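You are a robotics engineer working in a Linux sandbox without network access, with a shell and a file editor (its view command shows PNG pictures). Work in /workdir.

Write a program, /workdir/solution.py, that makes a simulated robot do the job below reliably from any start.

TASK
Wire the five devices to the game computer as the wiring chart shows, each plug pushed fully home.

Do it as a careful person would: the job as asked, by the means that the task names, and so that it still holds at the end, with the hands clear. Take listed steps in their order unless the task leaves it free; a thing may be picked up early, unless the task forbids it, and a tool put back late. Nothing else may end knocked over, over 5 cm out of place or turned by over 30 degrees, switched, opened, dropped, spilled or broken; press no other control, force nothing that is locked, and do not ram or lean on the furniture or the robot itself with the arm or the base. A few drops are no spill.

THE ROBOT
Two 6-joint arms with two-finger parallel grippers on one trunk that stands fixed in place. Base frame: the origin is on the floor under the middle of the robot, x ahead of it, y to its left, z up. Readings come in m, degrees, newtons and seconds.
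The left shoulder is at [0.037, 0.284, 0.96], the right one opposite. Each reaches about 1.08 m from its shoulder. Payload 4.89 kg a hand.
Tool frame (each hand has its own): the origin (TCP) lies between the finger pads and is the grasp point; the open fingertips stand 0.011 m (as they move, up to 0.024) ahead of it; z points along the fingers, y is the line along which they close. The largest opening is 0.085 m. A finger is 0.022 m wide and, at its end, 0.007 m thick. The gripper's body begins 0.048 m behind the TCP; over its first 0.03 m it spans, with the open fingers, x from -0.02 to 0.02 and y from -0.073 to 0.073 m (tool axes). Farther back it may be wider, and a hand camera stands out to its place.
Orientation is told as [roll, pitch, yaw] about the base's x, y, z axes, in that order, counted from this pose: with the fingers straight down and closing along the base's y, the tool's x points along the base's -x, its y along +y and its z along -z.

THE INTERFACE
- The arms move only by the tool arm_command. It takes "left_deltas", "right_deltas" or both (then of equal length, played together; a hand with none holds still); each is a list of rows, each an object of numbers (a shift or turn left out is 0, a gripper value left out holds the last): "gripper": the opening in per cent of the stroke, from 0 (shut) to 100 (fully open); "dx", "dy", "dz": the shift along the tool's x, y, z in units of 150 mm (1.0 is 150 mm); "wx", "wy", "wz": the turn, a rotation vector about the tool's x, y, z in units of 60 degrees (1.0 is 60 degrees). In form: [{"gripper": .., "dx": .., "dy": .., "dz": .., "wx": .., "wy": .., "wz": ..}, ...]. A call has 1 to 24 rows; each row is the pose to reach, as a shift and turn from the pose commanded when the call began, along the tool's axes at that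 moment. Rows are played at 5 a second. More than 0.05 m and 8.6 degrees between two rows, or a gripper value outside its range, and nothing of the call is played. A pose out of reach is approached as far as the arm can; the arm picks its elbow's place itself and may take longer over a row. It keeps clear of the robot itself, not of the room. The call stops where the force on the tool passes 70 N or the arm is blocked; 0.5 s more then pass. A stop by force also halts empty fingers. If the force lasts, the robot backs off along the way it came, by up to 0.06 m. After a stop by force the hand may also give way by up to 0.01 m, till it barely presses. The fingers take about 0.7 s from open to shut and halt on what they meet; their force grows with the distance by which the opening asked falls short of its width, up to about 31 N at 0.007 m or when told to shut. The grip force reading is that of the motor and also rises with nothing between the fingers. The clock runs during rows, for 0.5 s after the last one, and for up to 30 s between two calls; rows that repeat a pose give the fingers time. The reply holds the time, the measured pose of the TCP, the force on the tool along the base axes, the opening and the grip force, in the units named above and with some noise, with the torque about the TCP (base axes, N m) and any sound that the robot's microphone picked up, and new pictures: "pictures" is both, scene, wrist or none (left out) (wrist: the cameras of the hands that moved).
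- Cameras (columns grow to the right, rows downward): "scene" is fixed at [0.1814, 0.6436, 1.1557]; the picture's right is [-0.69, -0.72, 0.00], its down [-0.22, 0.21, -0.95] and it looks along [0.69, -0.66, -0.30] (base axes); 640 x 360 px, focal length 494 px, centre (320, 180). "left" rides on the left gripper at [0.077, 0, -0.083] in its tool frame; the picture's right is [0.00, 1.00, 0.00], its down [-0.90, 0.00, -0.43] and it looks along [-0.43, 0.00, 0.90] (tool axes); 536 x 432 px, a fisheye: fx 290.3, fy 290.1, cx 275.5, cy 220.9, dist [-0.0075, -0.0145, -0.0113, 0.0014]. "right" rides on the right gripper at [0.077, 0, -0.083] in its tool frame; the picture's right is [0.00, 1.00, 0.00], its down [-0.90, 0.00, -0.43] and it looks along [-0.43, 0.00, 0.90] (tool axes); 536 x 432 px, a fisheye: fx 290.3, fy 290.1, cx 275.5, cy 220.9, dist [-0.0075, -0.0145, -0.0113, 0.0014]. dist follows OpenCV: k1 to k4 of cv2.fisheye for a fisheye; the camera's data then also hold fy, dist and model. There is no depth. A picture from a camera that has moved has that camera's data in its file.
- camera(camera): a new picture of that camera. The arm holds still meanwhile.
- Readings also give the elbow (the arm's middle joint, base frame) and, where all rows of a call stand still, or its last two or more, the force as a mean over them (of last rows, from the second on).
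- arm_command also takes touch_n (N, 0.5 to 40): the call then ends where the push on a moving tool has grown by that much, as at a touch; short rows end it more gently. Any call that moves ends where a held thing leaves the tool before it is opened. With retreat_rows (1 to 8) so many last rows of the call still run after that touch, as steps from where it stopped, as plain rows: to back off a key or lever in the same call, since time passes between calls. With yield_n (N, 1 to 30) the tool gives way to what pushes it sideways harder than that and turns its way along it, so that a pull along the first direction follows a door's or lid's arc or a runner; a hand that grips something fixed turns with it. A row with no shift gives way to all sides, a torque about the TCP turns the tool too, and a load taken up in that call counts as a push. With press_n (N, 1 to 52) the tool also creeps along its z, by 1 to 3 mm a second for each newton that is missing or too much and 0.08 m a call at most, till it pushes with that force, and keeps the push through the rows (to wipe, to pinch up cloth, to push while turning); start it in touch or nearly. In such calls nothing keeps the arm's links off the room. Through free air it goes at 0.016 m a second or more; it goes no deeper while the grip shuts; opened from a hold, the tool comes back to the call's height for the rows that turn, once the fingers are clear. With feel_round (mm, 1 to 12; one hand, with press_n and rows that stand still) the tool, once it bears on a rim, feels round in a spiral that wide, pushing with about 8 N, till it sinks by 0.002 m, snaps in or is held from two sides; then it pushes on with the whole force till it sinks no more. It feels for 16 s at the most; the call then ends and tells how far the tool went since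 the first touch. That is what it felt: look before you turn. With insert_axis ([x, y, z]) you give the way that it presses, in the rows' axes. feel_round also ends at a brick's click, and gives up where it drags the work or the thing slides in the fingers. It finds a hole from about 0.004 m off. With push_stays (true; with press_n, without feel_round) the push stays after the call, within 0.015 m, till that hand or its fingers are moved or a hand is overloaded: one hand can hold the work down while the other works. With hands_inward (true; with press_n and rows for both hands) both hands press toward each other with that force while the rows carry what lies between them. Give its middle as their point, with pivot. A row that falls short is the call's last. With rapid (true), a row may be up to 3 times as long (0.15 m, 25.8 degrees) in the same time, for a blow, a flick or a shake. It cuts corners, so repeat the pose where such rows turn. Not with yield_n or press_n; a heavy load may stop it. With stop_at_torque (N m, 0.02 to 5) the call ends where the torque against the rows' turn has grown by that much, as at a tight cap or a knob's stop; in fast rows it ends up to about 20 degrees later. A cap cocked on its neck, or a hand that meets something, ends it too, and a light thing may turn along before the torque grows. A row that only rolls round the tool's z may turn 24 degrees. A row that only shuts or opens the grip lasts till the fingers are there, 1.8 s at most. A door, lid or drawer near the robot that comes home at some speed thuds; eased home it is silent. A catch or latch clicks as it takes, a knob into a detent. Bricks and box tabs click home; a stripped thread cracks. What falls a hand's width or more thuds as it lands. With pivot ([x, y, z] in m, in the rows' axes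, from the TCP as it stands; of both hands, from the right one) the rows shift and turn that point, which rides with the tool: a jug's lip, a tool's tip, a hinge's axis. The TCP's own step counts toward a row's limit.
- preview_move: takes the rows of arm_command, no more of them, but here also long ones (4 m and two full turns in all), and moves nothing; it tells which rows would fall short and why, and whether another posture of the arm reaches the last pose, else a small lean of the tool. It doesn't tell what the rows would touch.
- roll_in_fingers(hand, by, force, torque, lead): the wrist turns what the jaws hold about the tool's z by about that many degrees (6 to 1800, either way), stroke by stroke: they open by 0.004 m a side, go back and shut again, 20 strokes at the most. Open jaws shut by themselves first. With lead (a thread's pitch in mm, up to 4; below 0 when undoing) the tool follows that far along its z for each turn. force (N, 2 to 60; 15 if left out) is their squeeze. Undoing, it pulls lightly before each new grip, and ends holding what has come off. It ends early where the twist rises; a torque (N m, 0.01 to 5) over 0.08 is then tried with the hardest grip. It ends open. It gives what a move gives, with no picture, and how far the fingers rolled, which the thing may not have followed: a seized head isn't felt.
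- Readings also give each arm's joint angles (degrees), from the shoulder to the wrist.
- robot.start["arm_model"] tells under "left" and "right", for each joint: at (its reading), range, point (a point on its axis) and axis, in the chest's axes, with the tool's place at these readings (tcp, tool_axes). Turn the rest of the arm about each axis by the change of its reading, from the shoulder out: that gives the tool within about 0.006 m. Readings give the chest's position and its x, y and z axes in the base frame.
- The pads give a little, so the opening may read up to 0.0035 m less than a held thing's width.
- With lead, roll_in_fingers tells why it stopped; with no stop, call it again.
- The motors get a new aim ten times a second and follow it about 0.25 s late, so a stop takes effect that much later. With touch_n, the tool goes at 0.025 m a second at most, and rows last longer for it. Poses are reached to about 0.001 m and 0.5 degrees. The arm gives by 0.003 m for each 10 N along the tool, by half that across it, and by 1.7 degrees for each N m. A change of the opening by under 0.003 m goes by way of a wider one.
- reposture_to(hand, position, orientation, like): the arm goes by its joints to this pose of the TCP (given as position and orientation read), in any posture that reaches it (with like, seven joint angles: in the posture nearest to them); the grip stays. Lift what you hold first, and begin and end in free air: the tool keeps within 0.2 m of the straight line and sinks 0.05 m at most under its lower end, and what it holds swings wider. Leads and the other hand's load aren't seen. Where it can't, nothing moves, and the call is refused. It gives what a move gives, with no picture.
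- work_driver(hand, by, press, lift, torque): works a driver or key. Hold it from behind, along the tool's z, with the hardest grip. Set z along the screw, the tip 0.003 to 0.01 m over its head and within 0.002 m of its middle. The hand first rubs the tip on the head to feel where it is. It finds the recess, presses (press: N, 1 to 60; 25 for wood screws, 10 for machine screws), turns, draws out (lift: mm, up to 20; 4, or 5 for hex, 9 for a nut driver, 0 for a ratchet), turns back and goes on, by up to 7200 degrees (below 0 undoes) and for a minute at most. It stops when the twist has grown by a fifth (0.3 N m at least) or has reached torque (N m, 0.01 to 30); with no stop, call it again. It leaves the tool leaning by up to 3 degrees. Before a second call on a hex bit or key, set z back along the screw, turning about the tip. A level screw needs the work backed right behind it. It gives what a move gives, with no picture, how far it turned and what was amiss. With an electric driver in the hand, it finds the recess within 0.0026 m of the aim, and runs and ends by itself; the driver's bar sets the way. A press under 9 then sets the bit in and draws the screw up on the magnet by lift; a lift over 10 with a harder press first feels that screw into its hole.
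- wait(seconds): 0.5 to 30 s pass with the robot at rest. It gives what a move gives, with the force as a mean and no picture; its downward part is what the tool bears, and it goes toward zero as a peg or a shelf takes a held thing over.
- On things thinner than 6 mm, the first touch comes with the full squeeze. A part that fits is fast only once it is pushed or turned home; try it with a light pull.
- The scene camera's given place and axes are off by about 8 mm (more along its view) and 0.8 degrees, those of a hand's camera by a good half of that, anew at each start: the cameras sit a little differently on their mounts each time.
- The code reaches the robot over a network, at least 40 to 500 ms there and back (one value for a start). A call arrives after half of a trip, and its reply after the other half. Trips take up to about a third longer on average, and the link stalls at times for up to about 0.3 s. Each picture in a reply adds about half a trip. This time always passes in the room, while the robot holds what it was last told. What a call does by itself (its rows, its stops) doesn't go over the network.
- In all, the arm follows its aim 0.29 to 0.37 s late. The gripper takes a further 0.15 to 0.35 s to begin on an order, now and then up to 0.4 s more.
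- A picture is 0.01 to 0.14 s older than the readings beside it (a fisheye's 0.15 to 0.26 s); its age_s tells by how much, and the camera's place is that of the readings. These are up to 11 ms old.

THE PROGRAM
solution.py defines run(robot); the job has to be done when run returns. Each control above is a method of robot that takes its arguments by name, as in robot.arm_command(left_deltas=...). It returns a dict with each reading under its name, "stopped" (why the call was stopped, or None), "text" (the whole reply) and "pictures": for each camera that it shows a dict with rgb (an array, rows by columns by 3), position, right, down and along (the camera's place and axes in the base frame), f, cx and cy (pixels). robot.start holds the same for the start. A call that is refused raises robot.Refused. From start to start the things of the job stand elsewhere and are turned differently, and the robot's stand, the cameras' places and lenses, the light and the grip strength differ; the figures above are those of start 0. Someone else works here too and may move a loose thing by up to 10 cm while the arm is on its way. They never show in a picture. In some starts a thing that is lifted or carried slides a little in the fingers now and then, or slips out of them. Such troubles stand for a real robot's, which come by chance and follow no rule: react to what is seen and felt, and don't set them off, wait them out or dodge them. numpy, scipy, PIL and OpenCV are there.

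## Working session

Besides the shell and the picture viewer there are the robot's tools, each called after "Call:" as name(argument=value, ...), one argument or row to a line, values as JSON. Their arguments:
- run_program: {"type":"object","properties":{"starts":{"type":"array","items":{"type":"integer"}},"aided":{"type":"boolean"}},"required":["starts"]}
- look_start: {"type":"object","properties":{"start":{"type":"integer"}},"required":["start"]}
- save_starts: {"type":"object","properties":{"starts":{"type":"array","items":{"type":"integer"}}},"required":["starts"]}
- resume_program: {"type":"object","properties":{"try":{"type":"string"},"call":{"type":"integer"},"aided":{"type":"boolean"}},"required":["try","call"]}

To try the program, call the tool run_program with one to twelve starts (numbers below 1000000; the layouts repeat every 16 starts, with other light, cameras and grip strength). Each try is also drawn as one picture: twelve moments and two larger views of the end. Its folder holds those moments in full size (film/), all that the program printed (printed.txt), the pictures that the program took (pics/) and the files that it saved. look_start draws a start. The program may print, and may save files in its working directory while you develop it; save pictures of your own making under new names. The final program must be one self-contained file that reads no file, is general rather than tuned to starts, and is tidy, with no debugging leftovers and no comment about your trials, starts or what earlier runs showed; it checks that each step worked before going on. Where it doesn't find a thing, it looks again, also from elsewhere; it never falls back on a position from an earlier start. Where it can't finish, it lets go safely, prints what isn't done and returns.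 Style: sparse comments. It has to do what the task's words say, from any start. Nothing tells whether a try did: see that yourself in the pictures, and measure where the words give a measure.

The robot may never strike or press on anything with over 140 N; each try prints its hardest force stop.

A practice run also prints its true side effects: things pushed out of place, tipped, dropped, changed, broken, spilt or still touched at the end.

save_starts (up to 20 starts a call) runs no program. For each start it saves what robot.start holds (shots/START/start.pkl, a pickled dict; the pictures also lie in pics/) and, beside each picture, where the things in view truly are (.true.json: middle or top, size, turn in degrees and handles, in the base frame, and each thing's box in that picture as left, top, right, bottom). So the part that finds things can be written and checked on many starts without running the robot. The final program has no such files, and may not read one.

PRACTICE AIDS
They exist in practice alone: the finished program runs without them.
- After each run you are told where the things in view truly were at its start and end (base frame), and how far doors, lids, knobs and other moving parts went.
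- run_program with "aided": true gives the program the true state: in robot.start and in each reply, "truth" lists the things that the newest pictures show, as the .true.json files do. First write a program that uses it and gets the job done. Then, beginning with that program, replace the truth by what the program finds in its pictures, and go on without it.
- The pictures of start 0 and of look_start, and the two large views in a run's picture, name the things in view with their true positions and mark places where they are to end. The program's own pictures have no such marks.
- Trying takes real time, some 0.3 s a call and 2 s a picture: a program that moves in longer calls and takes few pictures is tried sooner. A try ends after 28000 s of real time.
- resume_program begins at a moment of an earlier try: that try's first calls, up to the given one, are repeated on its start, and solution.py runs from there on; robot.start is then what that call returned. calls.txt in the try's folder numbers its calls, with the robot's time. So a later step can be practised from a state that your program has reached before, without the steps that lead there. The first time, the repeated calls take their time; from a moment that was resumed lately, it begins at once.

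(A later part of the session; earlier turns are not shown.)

Call:
run_program(
  starts=[300,301,302,303,304,305,306,307,308,309,310,311],
)

```text
start 300: the program ran to its end; ended at 582 s after 221 calls; force stops 0; side effects: none; picture: runs/022_start300/film.png
truly, at the start (base frame, m): green lead middle [0.816, 0.205, 0.744]; green plug middle [0.817, 0.018, 0.746], turned 177.0 degrees; green plug middle [0.836, 0.393, 0.746], turned -3.0 degrees; red lead middle [0.749, 0.185, 0.743]; red plug middle [0.752, 0.0, 0.745], turned -179.0 degrees; red plug middle [0.747, 0.371, 0.745], turned 1.0 degrees; yellow lead middle [0.68, 0.113, 0.743]; yellow plug middle [0.654, -0.07, 0.746], turned 172.0 degrees; yellow plug middle [0.705, 0.297, 0.746], turned -8.0 degrees; purple lead middle [0.772, -0.33, 0.743]; purple plug middle [0.762, -0.145, 0.746], turned 3.0 degrees; purple plug middle [0.782, -0.515, 0.746], turned -177.0 degrees; blue lead middle [0.707, -0.347, 0.743]; blue plug middle [0.704, -0.159, 0.747], turned 1.0 degrees; blue plug middle [0.71, -0.534, 0.747], turned -179.0 degrees
truly, at the end (base frame, m): green lead middle [0.75, 0.15, 0.76]; green plug middle [0.828, 0.022, 0.776], turned -90.0 degrees; green plug middle [0.828, 0.275, 0.776], turned -91.0 degrees; red lead middle [0.744, 0.093, 0.756]; red plug middle [0.825, -0.024, 0.775], turned -90.0 degrees; red plug middle [0.825, 0.202, 0.776], turned -90.0 degrees; yellow lead middle [0.735, 0.022, 0.758]; yellow plug middle [0.826, -0.07, 0.776], turned -91.0 degrees; yellow plug middle [0.826, 0.117, 0.776], turned -90.0 degrees; purple lead middle [0.732, -0.196, 0.758]; purple plug middle [0.825, -0.116, 0.776], turned -89.0 degrees; purple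 plug middle [0.825, -0.267, 0.776], turned -90.0 degrees; blue lead middle [0.745, -0.278, 0.762]; blue plug middle [0.827, -0.162, 0.776], turned -90.0 degrees; blue plug middle [0.827, -0.4, 0.776], turned -90.0 degrees; wiring chart middle [1.11, 0.006, 0.926], turned -80.0 degrees
All ten plugs are home.

start 301: the program ran to its end; ended at 518 s after 208 calls; force stops 0; side effects: none; picture: runs/022_start301/film.png
truly, at the start (base frame, m): green lead middle [0.713, 0.123, 0.743]; green plug middle [0.648, -0.052, 0.746], turned 164.0 degrees; green plug middle [0.798, 0.289, 0.746], turned -31.0 degrees; red lead middle [0.636, -0.002, 0.743]; red plug middle [0.627, -0.187, 0.745], turned 177.0 degrees; red plug middle [0.644, 0.183, 0.745], turned -3.0 degrees; yellow lead middle [0.726, 0.144, 0.745]; yellow plug middle [0.711, -0.039, 0.746], turned 169.0 degrees; yellow plug middle [0.702, 0.327, 0.746], turned 16.0 degrees; purple lead middle [0.769, -0.324, 0.743]; purple plug middle [0.768, -0.139, 0.746], turned 0.0 degrees; purple plug middle [0.77, -0.51, 0.746], turned -180.0 degrees; blue lead middle [0.695, -0.338, 0.743]; blue plug middle [0.677, -0.152, 0.747], turned 6.0 degrees; blue plug middle [0.713, -0.525, 0.747], turned -174.0 degrees
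truly, at the end (base frame, m): green lead middle [0.75, 0.102, 0.759]; green plug middle [0.828, -0.028, 0.776], turned -91.0 degrees; green plug middle [0.828, 0.225, 0.775], turned -90.0 degrees; red lead middle [0.742, 0.038, 0.761]; red plug middle [0.826, -0.074, 0.776], turned -90.0 degrees; red plug middle [0.825, 0.152, 0.776], turned -90.0 degrees; yellow lead middle [0.736, -0.03, 0.756]; yellow plug middle [0.826, -0.12, 0.776], turned -91.0 degrees; yellow plug middle [0.826, 0.067, 0.776], turned -91.0 degrees; purple lead middle [0.738, -0.255, 0.759]; purple plug middle [0.826, -0.166, 0.776], turned -90.0 degrees; purple plug middle [0.826, -0.317, 0.776], turned -90.0 degrees; blue lead middle [0.746, -0.326, 0.756]; blue plug middle [0.828, -0.212, 0.776], turned -90.0 degrees; blue plug middle [0.828, -0.45, 0.776], turned -90.0 degrees; wiring chart middle [1.107, -0.06, 0.926], turned -101.0 degrees
All ten plugs are home.

start 302: the program ran to its end; ended at 650 s after 243 calls; force stops 0; side effects: none; picture: runs/022_start302/film.png
truly, at the start (base frame, m): green lead middle [0.79, 0.373, 0.743]; green plug middle [0.787, 0.185, 0.746], turned 179.0 degrees; green plug middle [0.793, 0.561, 0.746], turned -1.0 degrees; red lead middle [0.792, 0.357, 0.744]; red plug middle [0.745, 0.178, 0.745], turned 163.0 degrees; red plug middle [0.851, 0.534, 0.745], turned -17.0 degrees; yellow lead middle [0.684, 0.227, 0.743]; yellow plug middle [0.697, 0.042, 0.746], turned -176.0 degrees; yellow plug middle [0.672, 0.412, 0.746], turned 4.0 degrees; purple lead middle [0.661, -0.043, 0.743]; purple plug middle [0.657, 0.142, 0.746], turned 1.0 degrees; purple plug middle [0.664, -0.229, 0.746], turned -179.0 degrees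; blue lead middle [0.761, -0.18, 0.743]; blue plug middle [0.748, 0.007, 0.747], turned 4.0 degrees; blue plug middle [0.774, -0.367, 0.747], turned -176.0 degrees
truly, at the end (base frame, m): green lead middle [0.748, 0.301, 0.763]; green plug middle [0.828, 0.172, 0.776], turned -91.0 degrees; green plug middle [0.828, 0.425, 0.776], turned -91.0 degrees; red lead middle [0.744, 0.237, 0.758]; red plug middle [0.825, 0.126, 0.776], turned -90.0 degrees; red plug middle [0.825, 0.352, 0.776], turned -90.0 degrees; yellow lead middle [0.736, 0.177, 0.756]; yellow plug middle [0.826, 0.08, 0.776], turned -91.0 degrees; yellow plug middle [0.826, 0.267, 0.776], turned -91.0 degrees; purple lead middle [0.731, -0.05, 0.758]; purple plug middle [0.825, 0.034, 0.776], turned -90.0 degrees; purple plug middle [0.825, -0.117, 0.776], turned -90.0 degrees; blue lead middle [0.746, -0.13, 0.758]; blue plug middle [0.827, -0.012, 0.776], turned -91.0 degrees; blue plug middle [0.827, -0.25, 0.776], turned -91.0 degrees; wiring chart middle [1.102, 0.13, 0.926], turned -103.0 degrees
All ten plugs are home.

start 303: the program ran to its end; ended at 1536 s after 557 calls; force stops 0; side effects: none; picture: runs/022_start303/film.png
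truly, at the start (base frame, m): green lead middle [0.862, 0.243, 0.743]; green plug middle [0.861, 0.056, 0.746], turned 175.0 degrees; green plug middle [0.894, 0.43, 0.746], turned -5.0 degrees; red lead middle [0.756, 0.161, 0.744]; red plug middle [0.701, -0.017, 0.745], turned 160.0 degrees; red plug middle [0.804, 0.34, 0.745], turned -14.0 degrees; yellow lead middle [0.721, 0.166, 0.743]; yellow plug middle [0.765, -0.009, 0.746], turned -168.0 degrees; yellow plug middle [0.688, 0.346, 0.746], turned 8.0 degrees; purple lead middle [0.83, -0.259, 0.744]; purple plug middle [0.826, -0.075, 0.746], turned 1.0 degrees; purple plug middle [0.829, -0.444, 0.746], turned 177.0 degrees; blue lead middle [0.848, -0.331, 0.744]; blue plug middle [0.858, -0.145, 0.748], turned -5.0 degrees; blue plug middle [0.835, -0.517, 0.747], turned 176.0 degrees
truly, at the end (base frame, m): green lead middle [0.799, 0.199, 0.758]; green plug middle [0.878, 0.072, 0.776], turned -90.0 degrees; green plug middle [0.878, 0.325, 0.776], turned -91.0 degrees; red lead middle [0.794, 0.142, 0.756]; red plug middle [0.875, 0.026, 0.775], turned -90.0 degrees; red plug middle [0.875, 0.252, 0.776], turned -90.0 degrees; yellow lead middle [0.788, 0.071, 0.757]; yellow plug middle [0.876, -0.02, 0.775], turned -91.0 degrees; yellow plug middle [0.876, 0.167, 0.776], turned -91.0 degrees; purple lead middle [0.826, -0.176, 0.76]; purple plug middle [0.875, -0.066, 0.776], turned -90.0 degrees; purple plug middle [0.875, -0.217, 0.775], turned -90.0 degrees; blue lead middle [0.825, -0.227, 0.762]; blue plug middle [0.877, -0.35, 0.776], turned 90.0 degrees; blue plug middle [0.877, -0.112, 0.776], turned -90.0 degrees; wiring chart middle [1.121, 0.11, 0.926], turned -102.0 degrees
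yellow lead: the arm fell short of its aim
purple lead: the plug lay on its side
blue lead: the plug has turned in the fingers
blue lead: the fingers did not close on the plug alone
purple lead: the plug lay on its side
purple lead: the plug has turned in the fingers
blue lead: the fingers did not close on the plug alone
blue lead: the lead does not stay put
blue lead: the fingers did not close on the plug alone
blue lead: there is no room for the hand
blue lead: the fingers did not close on the plug alone
blue lead: the fingers did not close on one cord
blue lead: the plug lay on its side
All ten plugs are home.

start 304: the program ran to its end; ended at 746 s after 271 calls; force stops 1, the hardest at 94 N; side effects: none; picture: runs/022_start304/film.png
truly, at the start (base frame, m): green lead middle [0.854, 0.208, 0.743]; green plug middle [0.852, 0.021, 0.746], turned 176.0 degrees; green plug middle [0.877, 0.396, 0.746], turned -4.0 degrees; red lead middle [0.794, 0.183, 0.743]; red plug middle [0.784, -0.002, 0.745], turned 177.0 degrees; red plug middle [0.803, 0.369, 0.745], turned -3.0 degrees; yellow lead middle [0.712, 0.095, 0.743]; yellow plug middle [0.725, -0.09, 0.746], turned -176.0 degrees; yellow plug middle [0.699, 0.28, 0.746], turned 4.0 degrees; purple lead middle [0.838, -0.31, 0.743]; purple plug middle [0.812, -0.126, 0.746], turned 8.0 degrees; purple plug middle [0.864, -0.494, 0.746], turned -172.0 degrees; blue lead middle [0.777, -0.316, 0.743]; blue plug middle [0.768, -0.128, 0.747], turned 3.0 degrees; blue plug middle [0.785, -0.503, 0.747], turned -177.0 degrees
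truly, at the end (base frame, m): green lead middle [0.8, 0.152, 0.758]; green plug middle [0.878, 0.022, 0.776], turned -90.0 degrees; green plug middle [0.878, 0.275, 0.776], turned -91.0 degrees; red lead middle [0.793, 0.085, 0.758]; red plug middle [0.875, -0.024, 0.776], turned -91.0 degrees; red plug middle [0.876, 0.202, 0.776], turned -90.0 degrees; yellow lead middle [0.785, 0.021, 0.758]; yellow plug middle [0.875, -0.069, 0.775], turned -92.0 degrees; yellow plug middle [0.876, 0.117, 0.776], turned -91.0 degrees; purple lead middle [0.782, -0.196, 0.758]; purple plug middle [0.876, -0.116, 0.776], turned -90.0 degrees; purple plug middle [0.876, -0.267, 0.776], turned -90.0 degrees; blue lead middle [0.794, -0.279, 0.764]; blue plug middle [0.877, -0.162, 0.776], turned -90.0 degrees; blue plug middle [0.877, -0.4, 0.776], turned -91.0 degrees; wiring chart middle [1.143, -0.004, 0.926], turned -80.0 degrees
All ten plugs are home.

start 305: the program ran to its end; ended at 552 s after 220 calls; force stops 0; side effects: none; picture: runs/022_start305/film.png
truly, at the start (base frame, m): green lead middle [0.824, 0.337, 0.743]; green plug middle [0.86, 0.152, 0.746], turned -169.0 degrees; green plug middle [0.788, 0.521, 0.746], turned 11.0 degrees; red lead middle [0.698, 0.203, 0.743]; red plug middle [0.7, 0.018, 0.745], turned -179.0 degrees; red plug middle [0.696, 0.389, 0.745], turned 1.0 degrees; yellow lead middle [0.734, 0.365, 0.743]; yellow plug middle [0.74, 0.18, 0.746], turned -178.0 degrees; yellow plug middle [0.729, 0.551, 0.746], turned 2.0 degrees; purple lead middle [0.825, -0.164, 0.743]; purple plug middle [0.823, 0.021, 0.746], turned 1.0 degrees; purple plug middle [0.827, -0.35, 0.746], turned -179.0 degrees;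 blue lead middle [0.744, -0.137, 0.743]; blue plug middle [0.78, 0.048, 0.747], turned -11.0 degrees; blue plug middle [0.709, -0.321, 0.747], turned 169.0 degrees
truly, at the end (base frame, m): green lead middle [0.8, 0.301, 0.758]; green plug middle [0.878, 0.172, 0.776], turned -90.0 degrees; green plug middle [0.878, 0.425, 0.776], turned -90.0 degrees; red lead middle [0.795, 0.24, 0.763]; red plug middle [0.875, 0.126, 0.776], turned -90.0 degrees; red plug middle [0.876, 0.352, 0.776], turned -90.0 degrees; yellow lead middle [0.786, 0.174, 0.757]; yellow plug middle [0.876, 0.08, 0.776], turned -90.0 degrees; yellow plug middle [0.876, 0.267, 0.776], turned -91.0 degrees; purple lead middle [0.782, -0.047, 0.758]; purple plug middle [0.875, 0.034, 0.776], turned -90.0 degrees; purple plug middle [0.876, -0.117, 0.776], turned -90.0 degrees; blue lead middle [0.794, -0.13, 0.765]; blue plug middle [0.877, -0.012, 0.776], turned -90.0 degrees; blue plug middle [0.878, -0.25, 0.776], turned -90.0 degrees; wiring chart middle [1.125, 0.072, 0.926], turned -81.0 degrees
All ten plugs are home.

start 306: the program ran to its end; ended at 625 s after 245 calls; force stops 0; side effects: none; picture: runs/022_start306/film.png
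truly, at the start (base frame, m): green lead middle [0.795, 0.147, 0.743]; green plug middle [0.802, -0.041, 0.746], turned -178.0 degrees; green plug middle [0.787, 0.334, 0.746], turned 2.0 degrees; red lead middle [0.624, 0.028, 0.743]; red plug middle [0.635, -0.151, 0.745], turned -179.0 degrees; red plug middle [0.633, 0.209, 0.745], turned -11.0 degrees; yellow lead middle [0.677, 0.131, 0.743]; yellow plug middle [0.663, -0.053, 0.746], turned 175.0 degrees; yellow plug middle [0.69, 0.315, 0.746], turned -3.0 degrees; purple lead middle [0.772, -0.39, 0.743]; purple plug middle [0.76, -0.205, 0.746], turned 4.0 degrees; purple plug middle [0.785, -0.575, 0.746], turned -176.0 degrees; blue lead middle [0.734, -0.293, 0.743]; blue plug middle [0.766, -0.108, 0.747], turned -9.0 degrees; blue plug middle [0.71, -0.479, 0.747], turned 171.0 degrees
truly, at the end (base frame, m): green lead middle [0.75, 0.102, 0.758]; green plug middle [0.828, -0.028, 0.776], turned -91.0 degrees; green plug middle [0.828, 0.225, 0.776], turned -91.0 degrees; red lead middle [0.742, 0.039, 0.76]; red plug middle [0.825, -0.074, 0.776], turned -90.0 degrees; red plug middle [0.825, 0.152, 0.776], turned -90.0 degrees; yellow lead middle [0.736, -0.031, 0.757]; yellow plug middle [0.826, -0.12, 0.776], turned -91.0 degrees; yellow plug middle [0.826, 0.067, 0.776], turned -91.0 degrees; purple lead middle [0.731, -0.253, 0.757]; purple plug middle [0.825, -0.166, 0.776], turned -90.0 degrees; purple plug middle [0.825, -0.317, 0.776], turned -90.0 degrees; blue lead middle [0.744, -0.327, 0.763]; blue plug middle [0.827, -0.212, 0.776], turned -90.0 degrees; blue plug middle [0.828, -0.45, 0.776], turned -90.0 degrees; wiring chart middle [1.108, -0.191, 0.926], turned -109.0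 degrees
purple lead: the plug has turned in the fingers
All ten plugs are home.

start 307: the program ran to its end; ended at 585 s after 242 calls; force stops 0; side effects: none; picture: runs/022_start307/film.png
truly, at the start (base frame, m): green lead middle [0.857, 0.202, 0.743]; green plug middle [0.862, 0.015, 0.746], turned 178.0 degrees; green plug middle [0.875, 0.39, 0.746], turned -2.0 degrees; red lead middle [0.789, 0.18, 0.743]; red plug middle [0.785, -0.005, 0.745], turned 179.0 degrees; red plug middle [0.792, 0.366, 0.745], turned -1.0 degrees; yellow lead middle [0.727, 0.197, 0.743]; yellow plug middle [0.743, 0.013, 0.746], turned -175.0 degrees; yellow plug middle [0.711, 0.383, 0.746], turned 5.0 degrees; purple lead middle [0.772, -0.308, 0.743]; purple plug middle [0.815, -0.13, 0.746], turned -5.0 degrees; purple plug middle [0.731, -0.486, 0.746], turned 174.0 degrees; blue lead middle [0.766, -0.327, 0.744]; blue plug middle [0.75, -0.14, 0.747], turned 2.0 degrees; blue plug middle [0.792, -0.513, 0.747], turned -174.0 degrees
truly, at the end (base frame, m): green lead middle [0.8, 0.15, 0.759]; green plug middle [0.878, 0.022, 0.776], turned -91.0 degrees; green plug middle [0.878, 0.275, 0.776], turned -91.0 degrees; red lead middle [0.794, 0.093, 0.757]; red plug middle [0.875, -0.023, 0.776], turned -92.0 degrees; red plug middle [0.875, 0.202, 0.776], turned -90.0 degrees; yellow lead middle [0.784, 0.02, 0.758]; yellow plug middle [0.875, -0.069, 0.775], turned -93.0 degrees; yellow plug middle [0.876, 0.117, 0.776], turned -91.0 degrees; purple lead middle [0.781, -0.199, 0.758]; purple plug middle [0.875, -0.116, 0.776], turned -91.0 degrees; purple plug middle [0.875, -0.267, 0.776], turned -90.0 degrees; blue lead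 middle [0.796, -0.279, 0.758]; blue plug middle [0.877, -0.162, 0.776], turned -91.0 degrees; blue plug middle [0.877, -0.4, 0.776], turned -90.0 degrees; wiring chart middle [1.159, -0.101, 0.926], turned -86.0 degrees
All ten plugs are home.

start 308: the program ran to its end; ended at 568 s after 222 calls; force stops 0; side effects: none; picture: runs/022_start308/film.png
truly, at the start (base frame, m): green lead middle [0.781, 0.206, 0.743]; green plug middle [0.782, 0.018, 0.746], turned -179.0 degrees; green plug middle [0.779, 0.394, 0.746], turned 1.0 degrees; red lead middle [0.748, 0.18, 0.743]; red plug middle [0.748, -0.005, 0.745], turned -180.0 degrees; red plug middle [0.747, 0.366, 0.745], turned 0.0 degrees; yellow lead middle [0.671, 0.171, 0.743]; yellow plug middle [0.682, -0.014, 0.746], turned -177.0 degrees; yellow plug middle [0.661, 0.357, 0.746], turned 3.0 degrees; purple lead middle [0.739, -0.332, 0.743]; purple plug middle [0.676, -0.158, 0.746], turned 19.0 degrees; purple plug middle [0.802, -0.506, 0.746], turned -160.0 degrees; blue lead middle [0.752, -0.24, 0.744]; blue plug middle [0.784, -0.056, 0.747], turned -11.0 degrees; blue plug middle [0.713, -0.422, 0.747], turned 166.0 degrees
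truly, at the end (base frame, m): green lead middle [0.751, 0.151, 0.758]; green plug middle [0.828, 0.022, 0.776], turned -90.0 degrees; green plug middle [0.828, 0.275, 0.776], turned -91.0 degrees; red lead middle [0.743, 0.091, 0.759]; red plug middle [0.825, -0.024, 0.776], turned -90.0 degrees; red plug middle [0.825, 0.202, 0.776], turned -90.0 degrees; yellow lead middle [0.735, 0.022, 0.758]; yellow plug middle [0.826, -0.07, 0.776], turned -91.0 degrees; yellow plug middle [0.826, 0.117, 0.776], turned -91.0 degrees; purple lead middle [0.737, -0.209, 0.76]; purple plug middle [0.825, -0.116, 0.776], turned -90.0 degrees; purple plug middle [0.825, -0.267, 0.776], turned -90.0 degrees; blue lead middle [0.747, -0.27, 0.764]; blue plug middle [0.827, -0.162, 0.776], turned -90.0 degrees; blue plug middle [0.827, -0.4, 0.776], turned -90.0 degrees; wiring chart middle [1.079, -0.066, 0.926], turned -97.0 degrees
All ten plugs are home.

start 309: the program ran to its end; ended at 607 s after 239 calls; force stops 0; side effects: none; picture: runs/022_start309/film.png
truly, at the start (base frame, m): green lead middle [0.78, 0.36, 0.743]; green plug middle [0.81, 0.175, 0.746], turned -171.0 degrees; green plug middle [0.75, 0.546, 0.746], turned 9.0 degrees; red lead middle [0.682, 0.209, 0.744]; red plug middle [0.691, 0.023, 0.745], turned -177.0 degrees; red plug middle [0.669, 0.394, 0.745], turned 4.0 degrees; yellow lead middle [0.709, 0.273, 0.745]; yellow plug middle [0.723, 0.088, 0.746], turned -175.0 degrees; yellow plug middle [0.688, 0.458, 0.746], turned 7.0 degrees; purple lead middle [0.795, -0.175, 0.743]; purple plug middle [0.776, 0.01, 0.746], turned 9.0 degrees; purple plug middle [0.831, -0.356, 0.746], turned -171.0 degrees; blue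 lead middle [0.658, -0.098, 0.743]; blue plug middle [0.651, 0.09, 0.747], turned 2.0 degrees; blue plug middle [0.665, -0.285, 0.747], turned -178.0 degrees
truly, at the end (base frame, m): green lead middle [0.752, 0.302, 0.757]; green plug middle [0.828, 0.172, 0.776], turned -90.0 degrees; green plug middle [0.828, 0.425, 0.776], turned -91.0 degrees; red lead middle [0.747, 0.226, 0.76]; red plug middle [0.825, 0.126, 0.776], turned -90.0 degrees; red plug middle [0.825, 0.352, 0.775], turned -90.0 degrees; yellow lead middle [0.754, 0.203, 0.759]; yellow plug middle [0.826, 0.08, 0.776], turned -90.0 degrees; yellow plug middle [0.826, 0.267, 0.776], turned -91.0 degrees; purple lead middle [0.737, -0.058, 0.759]; purple plug middle [0.825, 0.034, 0.776], turned -90.0 degrees; purple plug middle [0.825, -0.117, 0.776], turned -90.0 degrees; blue lead middle [0.746, -0.124, 0.756]; blue plug middle [0.827, -0.012, 0.776], turned -90.0 degrees; blue plug middle [0.827, -0.25, 0.776], turned -90.0 degrees; wiring chart middle [1.09, 0.202, 0.926], turned -88.0 degrees
yellow lead: a finger came down on something
All ten plugs are home.

start 310: the program ran to its end; ended at 590 s after 245 calls; force stops 0; side effects: none; picture: runs/022_start310/film.png
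truly, at the start (base frame, m): green lead middle [0.657, 0.01, 0.743]; green plug middle [0.645, -0.178, 0.746], turned 176.0 degrees; green plug middle [0.669, 0.197, 0.746], turned -4.0 degrees; red lead middle [0.754, 0.097, 0.743]; red plug middle [0.752, -0.089, 0.745], turned 179.0 degrees; red plug middle [0.756, 0.282, 0.745], turned -1.0 degrees; yellow lead middle [0.702, -0.002, 0.743]; yellow plug middle [0.694, -0.187, 0.746], turned 177.0 degrees; yellow plug middle [0.711, 0.184, 0.746], turned -3.0 degrees; purple lead middle [0.809, -0.4, 0.745]; purple plug middle [0.79, -0.213, 0.746], turned 10.0 degrees; purple plug middle [0.855, -0.578, 0.746], turned -170.0 degrees; blue lead middle [0.775, -0.351, 0.743]; blue plug middle [0.744, -0.166, 0.747], turned 9.0 degrees; blue plug middle [0.805, -0.536, 0.747], turned -171.0 degrees
truly, at the end (base frame, m): green lead middle [0.749, 0.102, 0.762]; green plug middle [0.828, -0.028, 0.776], turned -91.0 degrees; green plug middle [0.828, 0.225, 0.776], turned -91.0 degrees; red lead middle [0.745, 0.039, 0.761]; red plug middle [0.825, -0.074, 0.776], turned -90.0 degrees; red plug middle [0.826, 0.152, 0.776], turned -90.0 degrees; yellow lead middle [0.735, -0.027, 0.756]; yellow plug middle [0.826, -0.119, 0.776], turned -92.0 degrees; yellow plug middle [0.826, 0.067, 0.776], turned -91.0 degrees; purple lead middle [0.728, -0.268, 0.759]; purple plug middle [0.825, -0.166, 0.776], turned -90.0 degrees; purple plug middle [0.825, -0.317, 0.776], turned -90.0 degrees; blue lead middle [0.746, -0.33, 0.757]; blue plug middle [0.827, -0.212, 0.776], turned -91.0 degrees; blue plug middle [0.827, -0.45, 0.776], turned -90.0 degrees; wiring chart middle [1.081, -0.148, 0.926], turned -77.0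 degrees
All ten plugs are home.

start 311: the program ran to its end; ended at 589 s after 239 calls; force stops 0; side effects: none; picture: runs/022_start311/film.png
truly, at the start (base frame, m): green lead middle [0.86, 0.192, 0.743]; green plug middle [0.847, 0.004, 0.746], turned 171.0 degrees; green plug middle [0.908, 0.375, 0.746], turned -9.0 degrees; red lead middle [0.693, 0.078, 0.743]; red plug middle [0.69, -0.108, 0.745], turned 179.0 degrees; red plug middle [0.696, 0.263, 0.745], turned -1.0 degrees; yellow lead middle [0.769, 0.175, 0.743]; yellow plug middle [0.758, -0.01, 0.746], turned 177.0 degrees; yellow plug middle [0.781, 0.361, 0.746], turned -3.0 degrees; purple lead middle [0.77, -0.272, 0.744]; purple plug middle [0.821, -0.094, 0.746], turned -16.0 degrees; purple plug middle [0.715, -0.449, 0.746], turned 163.0 degrees; blue lead middle [0.79, -0.315, 0.743]; blue plug middle [0.768, -0.129, 0.747], turned 6.0 degrees; blue plug middle [0.813, -0.501, 0.747], turned -173.0 degrees
truly, at the end (base frame, m): green lead middle [0.798, 0.152, 0.757]; green plug middle [0.878, 0.022, 0.776], turned -90.0 degrees; green plug middle [0.878, 0.275, 0.776], turned -90.0 degrees; red lead middle [0.792, 0.09, 0.759]; red plug middle [0.875, -0.024, 0.775], turned -90.0 degrees; red plug middle [0.875, 0.202, 0.775], turned -90.0 degrees; yellow lead middle [0.786, 0.022, 0.756]; yellow plug middle [0.875, -0.069, 0.775], turned -92.0 degrees; yellow plug middle [0.876, 0.117, 0.775], turned -91.0 degrees; purple lead middle [0.787, -0.208, 0.759]; purple plug middle [0.875, -0.116, 0.776], turned -90.0 degrees; purple plug middle [0.875, -0.267, 0.776], turned -89.0 degrees; blue lead middle [0.796, -0.275, 0.756]; blue plug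 middle [0.877, -0.162, 0.776], turned -90.0 degrees; blue plug middle [0.877, -0.4, 0.776], turned -90.0 degrees; wiring chart middle [1.153, -0.053, 0.926], turned -106.0 degrees
All ten plugs are home.
```

```bash
cd /workdir && md5sum solution.py final_v2.py && cat runs/022_start304/printed.txt && grep -v "s arm_command$" runs/022_start304/calls.txt | grep -v "s camera$" | head; head -3 runs/022_start304/calls.txt; ls runs/022_start304 runs/022_start304/film; ls runs/022_start304/pics | grep png | tr '\n' ' '
```

```text
edae0aa09ea1943b9594ed687ddb3269  solution.py
edae0aa09ea1943b9594ed687ddb3269  final_v2.py
All ten plugs are home.
1 3.2 s arm_command
2 7.0 s arm_command
3 10.7 s arm_command
runs/022_start304:
calls.txt
film
film.png
pics
printed.txt
solution.py

runs/022_start304/film:
00_0s.png
01_31s.png
02_67s.png
03_96s.png
04_126s.png
05_167s.png
06_225s.png
07_295s.png
08_385s.png
09_480s.png
10_631s.png
11_746s.png
000_left.png 000_right.png 000_scene.png 001_left.png 001_right.png 002_left.png 002_right.png 004_left.png 004_right.png 005_left.png 005_right.png 007_left.png 007_right.png 008_left.png 008_right.png 010_left.png 010_right.png 013_left.png 025_left.png 025_right.png 028_left.png 033_left.png 034_left.png 041_left.png 041_right.png 045_right.png 050_right.png 051_right.png 058_left.png 058_right.png 061_right.png 066_right.png 067_right.png 074_left.png 074_right.png 077_right.png 081_right.png 082_right.png 089_left.png 089_right.png 092_left.png 102_left.png 102_right.png 105_left.png 110_left.png 111_left.png 118_left.png 118_right.png 119_left.png 119_right.png 120_left.png 120_right.png 123_left.png 127_left.png 128_left.png 135_left.png 135_right.png 138_left.png 142_left.png 143_left.png 149_left.png 149_right.png 152_right.png 156_right.png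 157_right.png 161_right.png 166_left.png 166_right.png 169_right.png 173_right.png 174_right.png 180_left.png 180_right.png 182_left.png 192_left.png 192_right.png 194_left.png 198_left.png 199_left.png 205_left.png 205_right.png 207_left.png 211_left.png 212_left.png 219_left.png 219_right.png 221_right.png 230_right.png 239_right.png 247_right.png 256_right.png 264_right.png 273_left.png 281_left.png 290_left.png 298_left.png 306_left.png 306_right.png 307_left.png 307_right.png 309_right.png 317_left.png 317_right.png 
```

View /workdir/runs/022_start304/film.png

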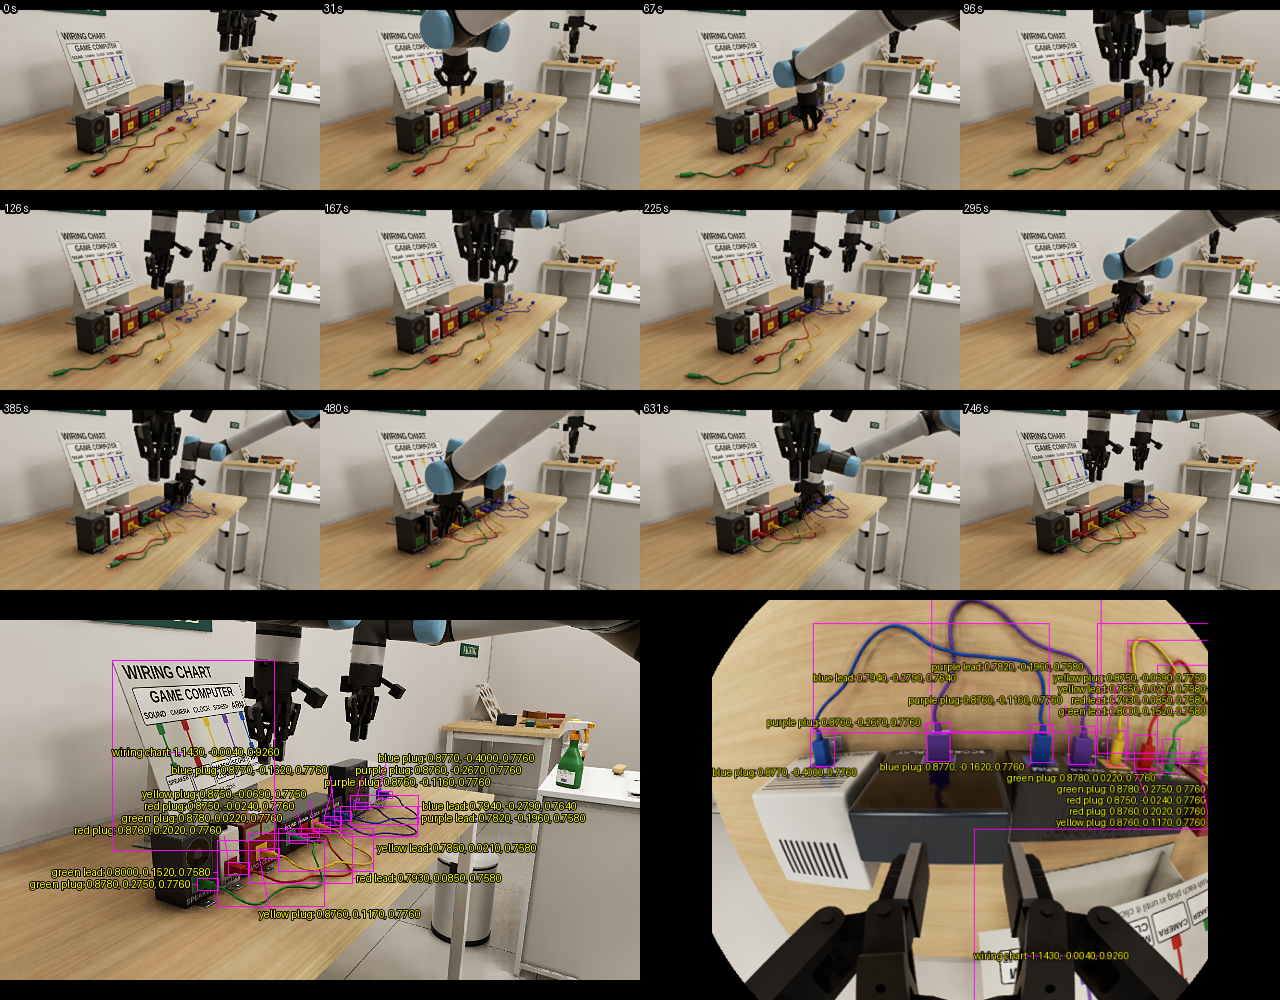

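```bash
cd /workdir && md5sum solution.py final_v2.py && ls runs | tail -20 && ls runs/022_start304 && head -30 runs/022_start304/calls.txt && wc -l runs/022_start304/calls.txt && cat runs/022_start304/printed.txt && cat runs/022_start303/printed.txt && wc -l src/*.py solution.py
```

```text
edae0aa09ea1943b9594ed687ddb3269  solution.py
edae0aa09ea1943b9594ed687ddb3269  final_v2.py
021_start208
021_start212
021_start213
021_start214
021_start215
021_start217
021_start222
021_start223
022_start300
022_start301
022_start302
022_start303
022_start304
022_start305
022_start306
022_start307
022_start308
022_start309
022_start310
022_start311
calls.txt
film
film.png
pics
printed.txt
solution.py
1 3.2 s arm_command
2 7.0 s arm_command
3 10.7 s arm_command
4 14.4 s arm_command
5 18.2 s arm_command
6 21.7 s arm_command
7 25.8 s arm_command
8 30.9 s arm_command
9 33.0 s arm_command
10 35.1 s arm_command
11 36.8 s arm_command
12 38.5 s arm_command
13 41.7 s arm_command
14 43.4 s arm_command
15 44.9 s arm_command
16 48.0 s arm_command
17 50.7 s arm_command
18 54.8 s arm_command
19 61.2 s arm_command
20 63.3 s arm_command
21 65.5 s arm_command
22 67.3 s arm_command
23 69.0 s arm_command
24 69.3 s camera
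25 74.8 s arm_command
26 76.8 s arm_command
27 81.5 s arm_command
28 83.0 s arm_command
29 85.7 s arm_command
30 89.6 s arm_command
271 runs/022_start304/calls.txt
All ten plugs are home.
yellow lead: the arm fell short of its aim
purple lead: the plug lay on its side
blue lead: the plug has turned in the fingers
blue lead: the fingers did not close on the plug alone
purple lead: the plug lay on its side
purple lead: the plug has turned in the fingers
blue lead: the fingers did not close on the plug alone
blue lead: the lead does not stay put
blue lead: the fingers did not close on the plug alone
blue lead: there is no room for the hand
blue lead: the fingers did not close on the plug alone
blue lead: the fingers did not close on one cord
blue lead: the plug lay on its side
All ten plugs are home.
   149 src/a_base.py
   152 src/b_sockets.py
   250 src/c_plugs.py
   141 src/d_rig.py
    20 src/dbg.py
   376 src/e_plan.py
   412 src/f_job.py
    61 src/x1.py
    24 src/x2.py
    14 src/x3.py
    29 src/x4.py
    12 src/x5.py
  1462 solution.py
  3102 total
```

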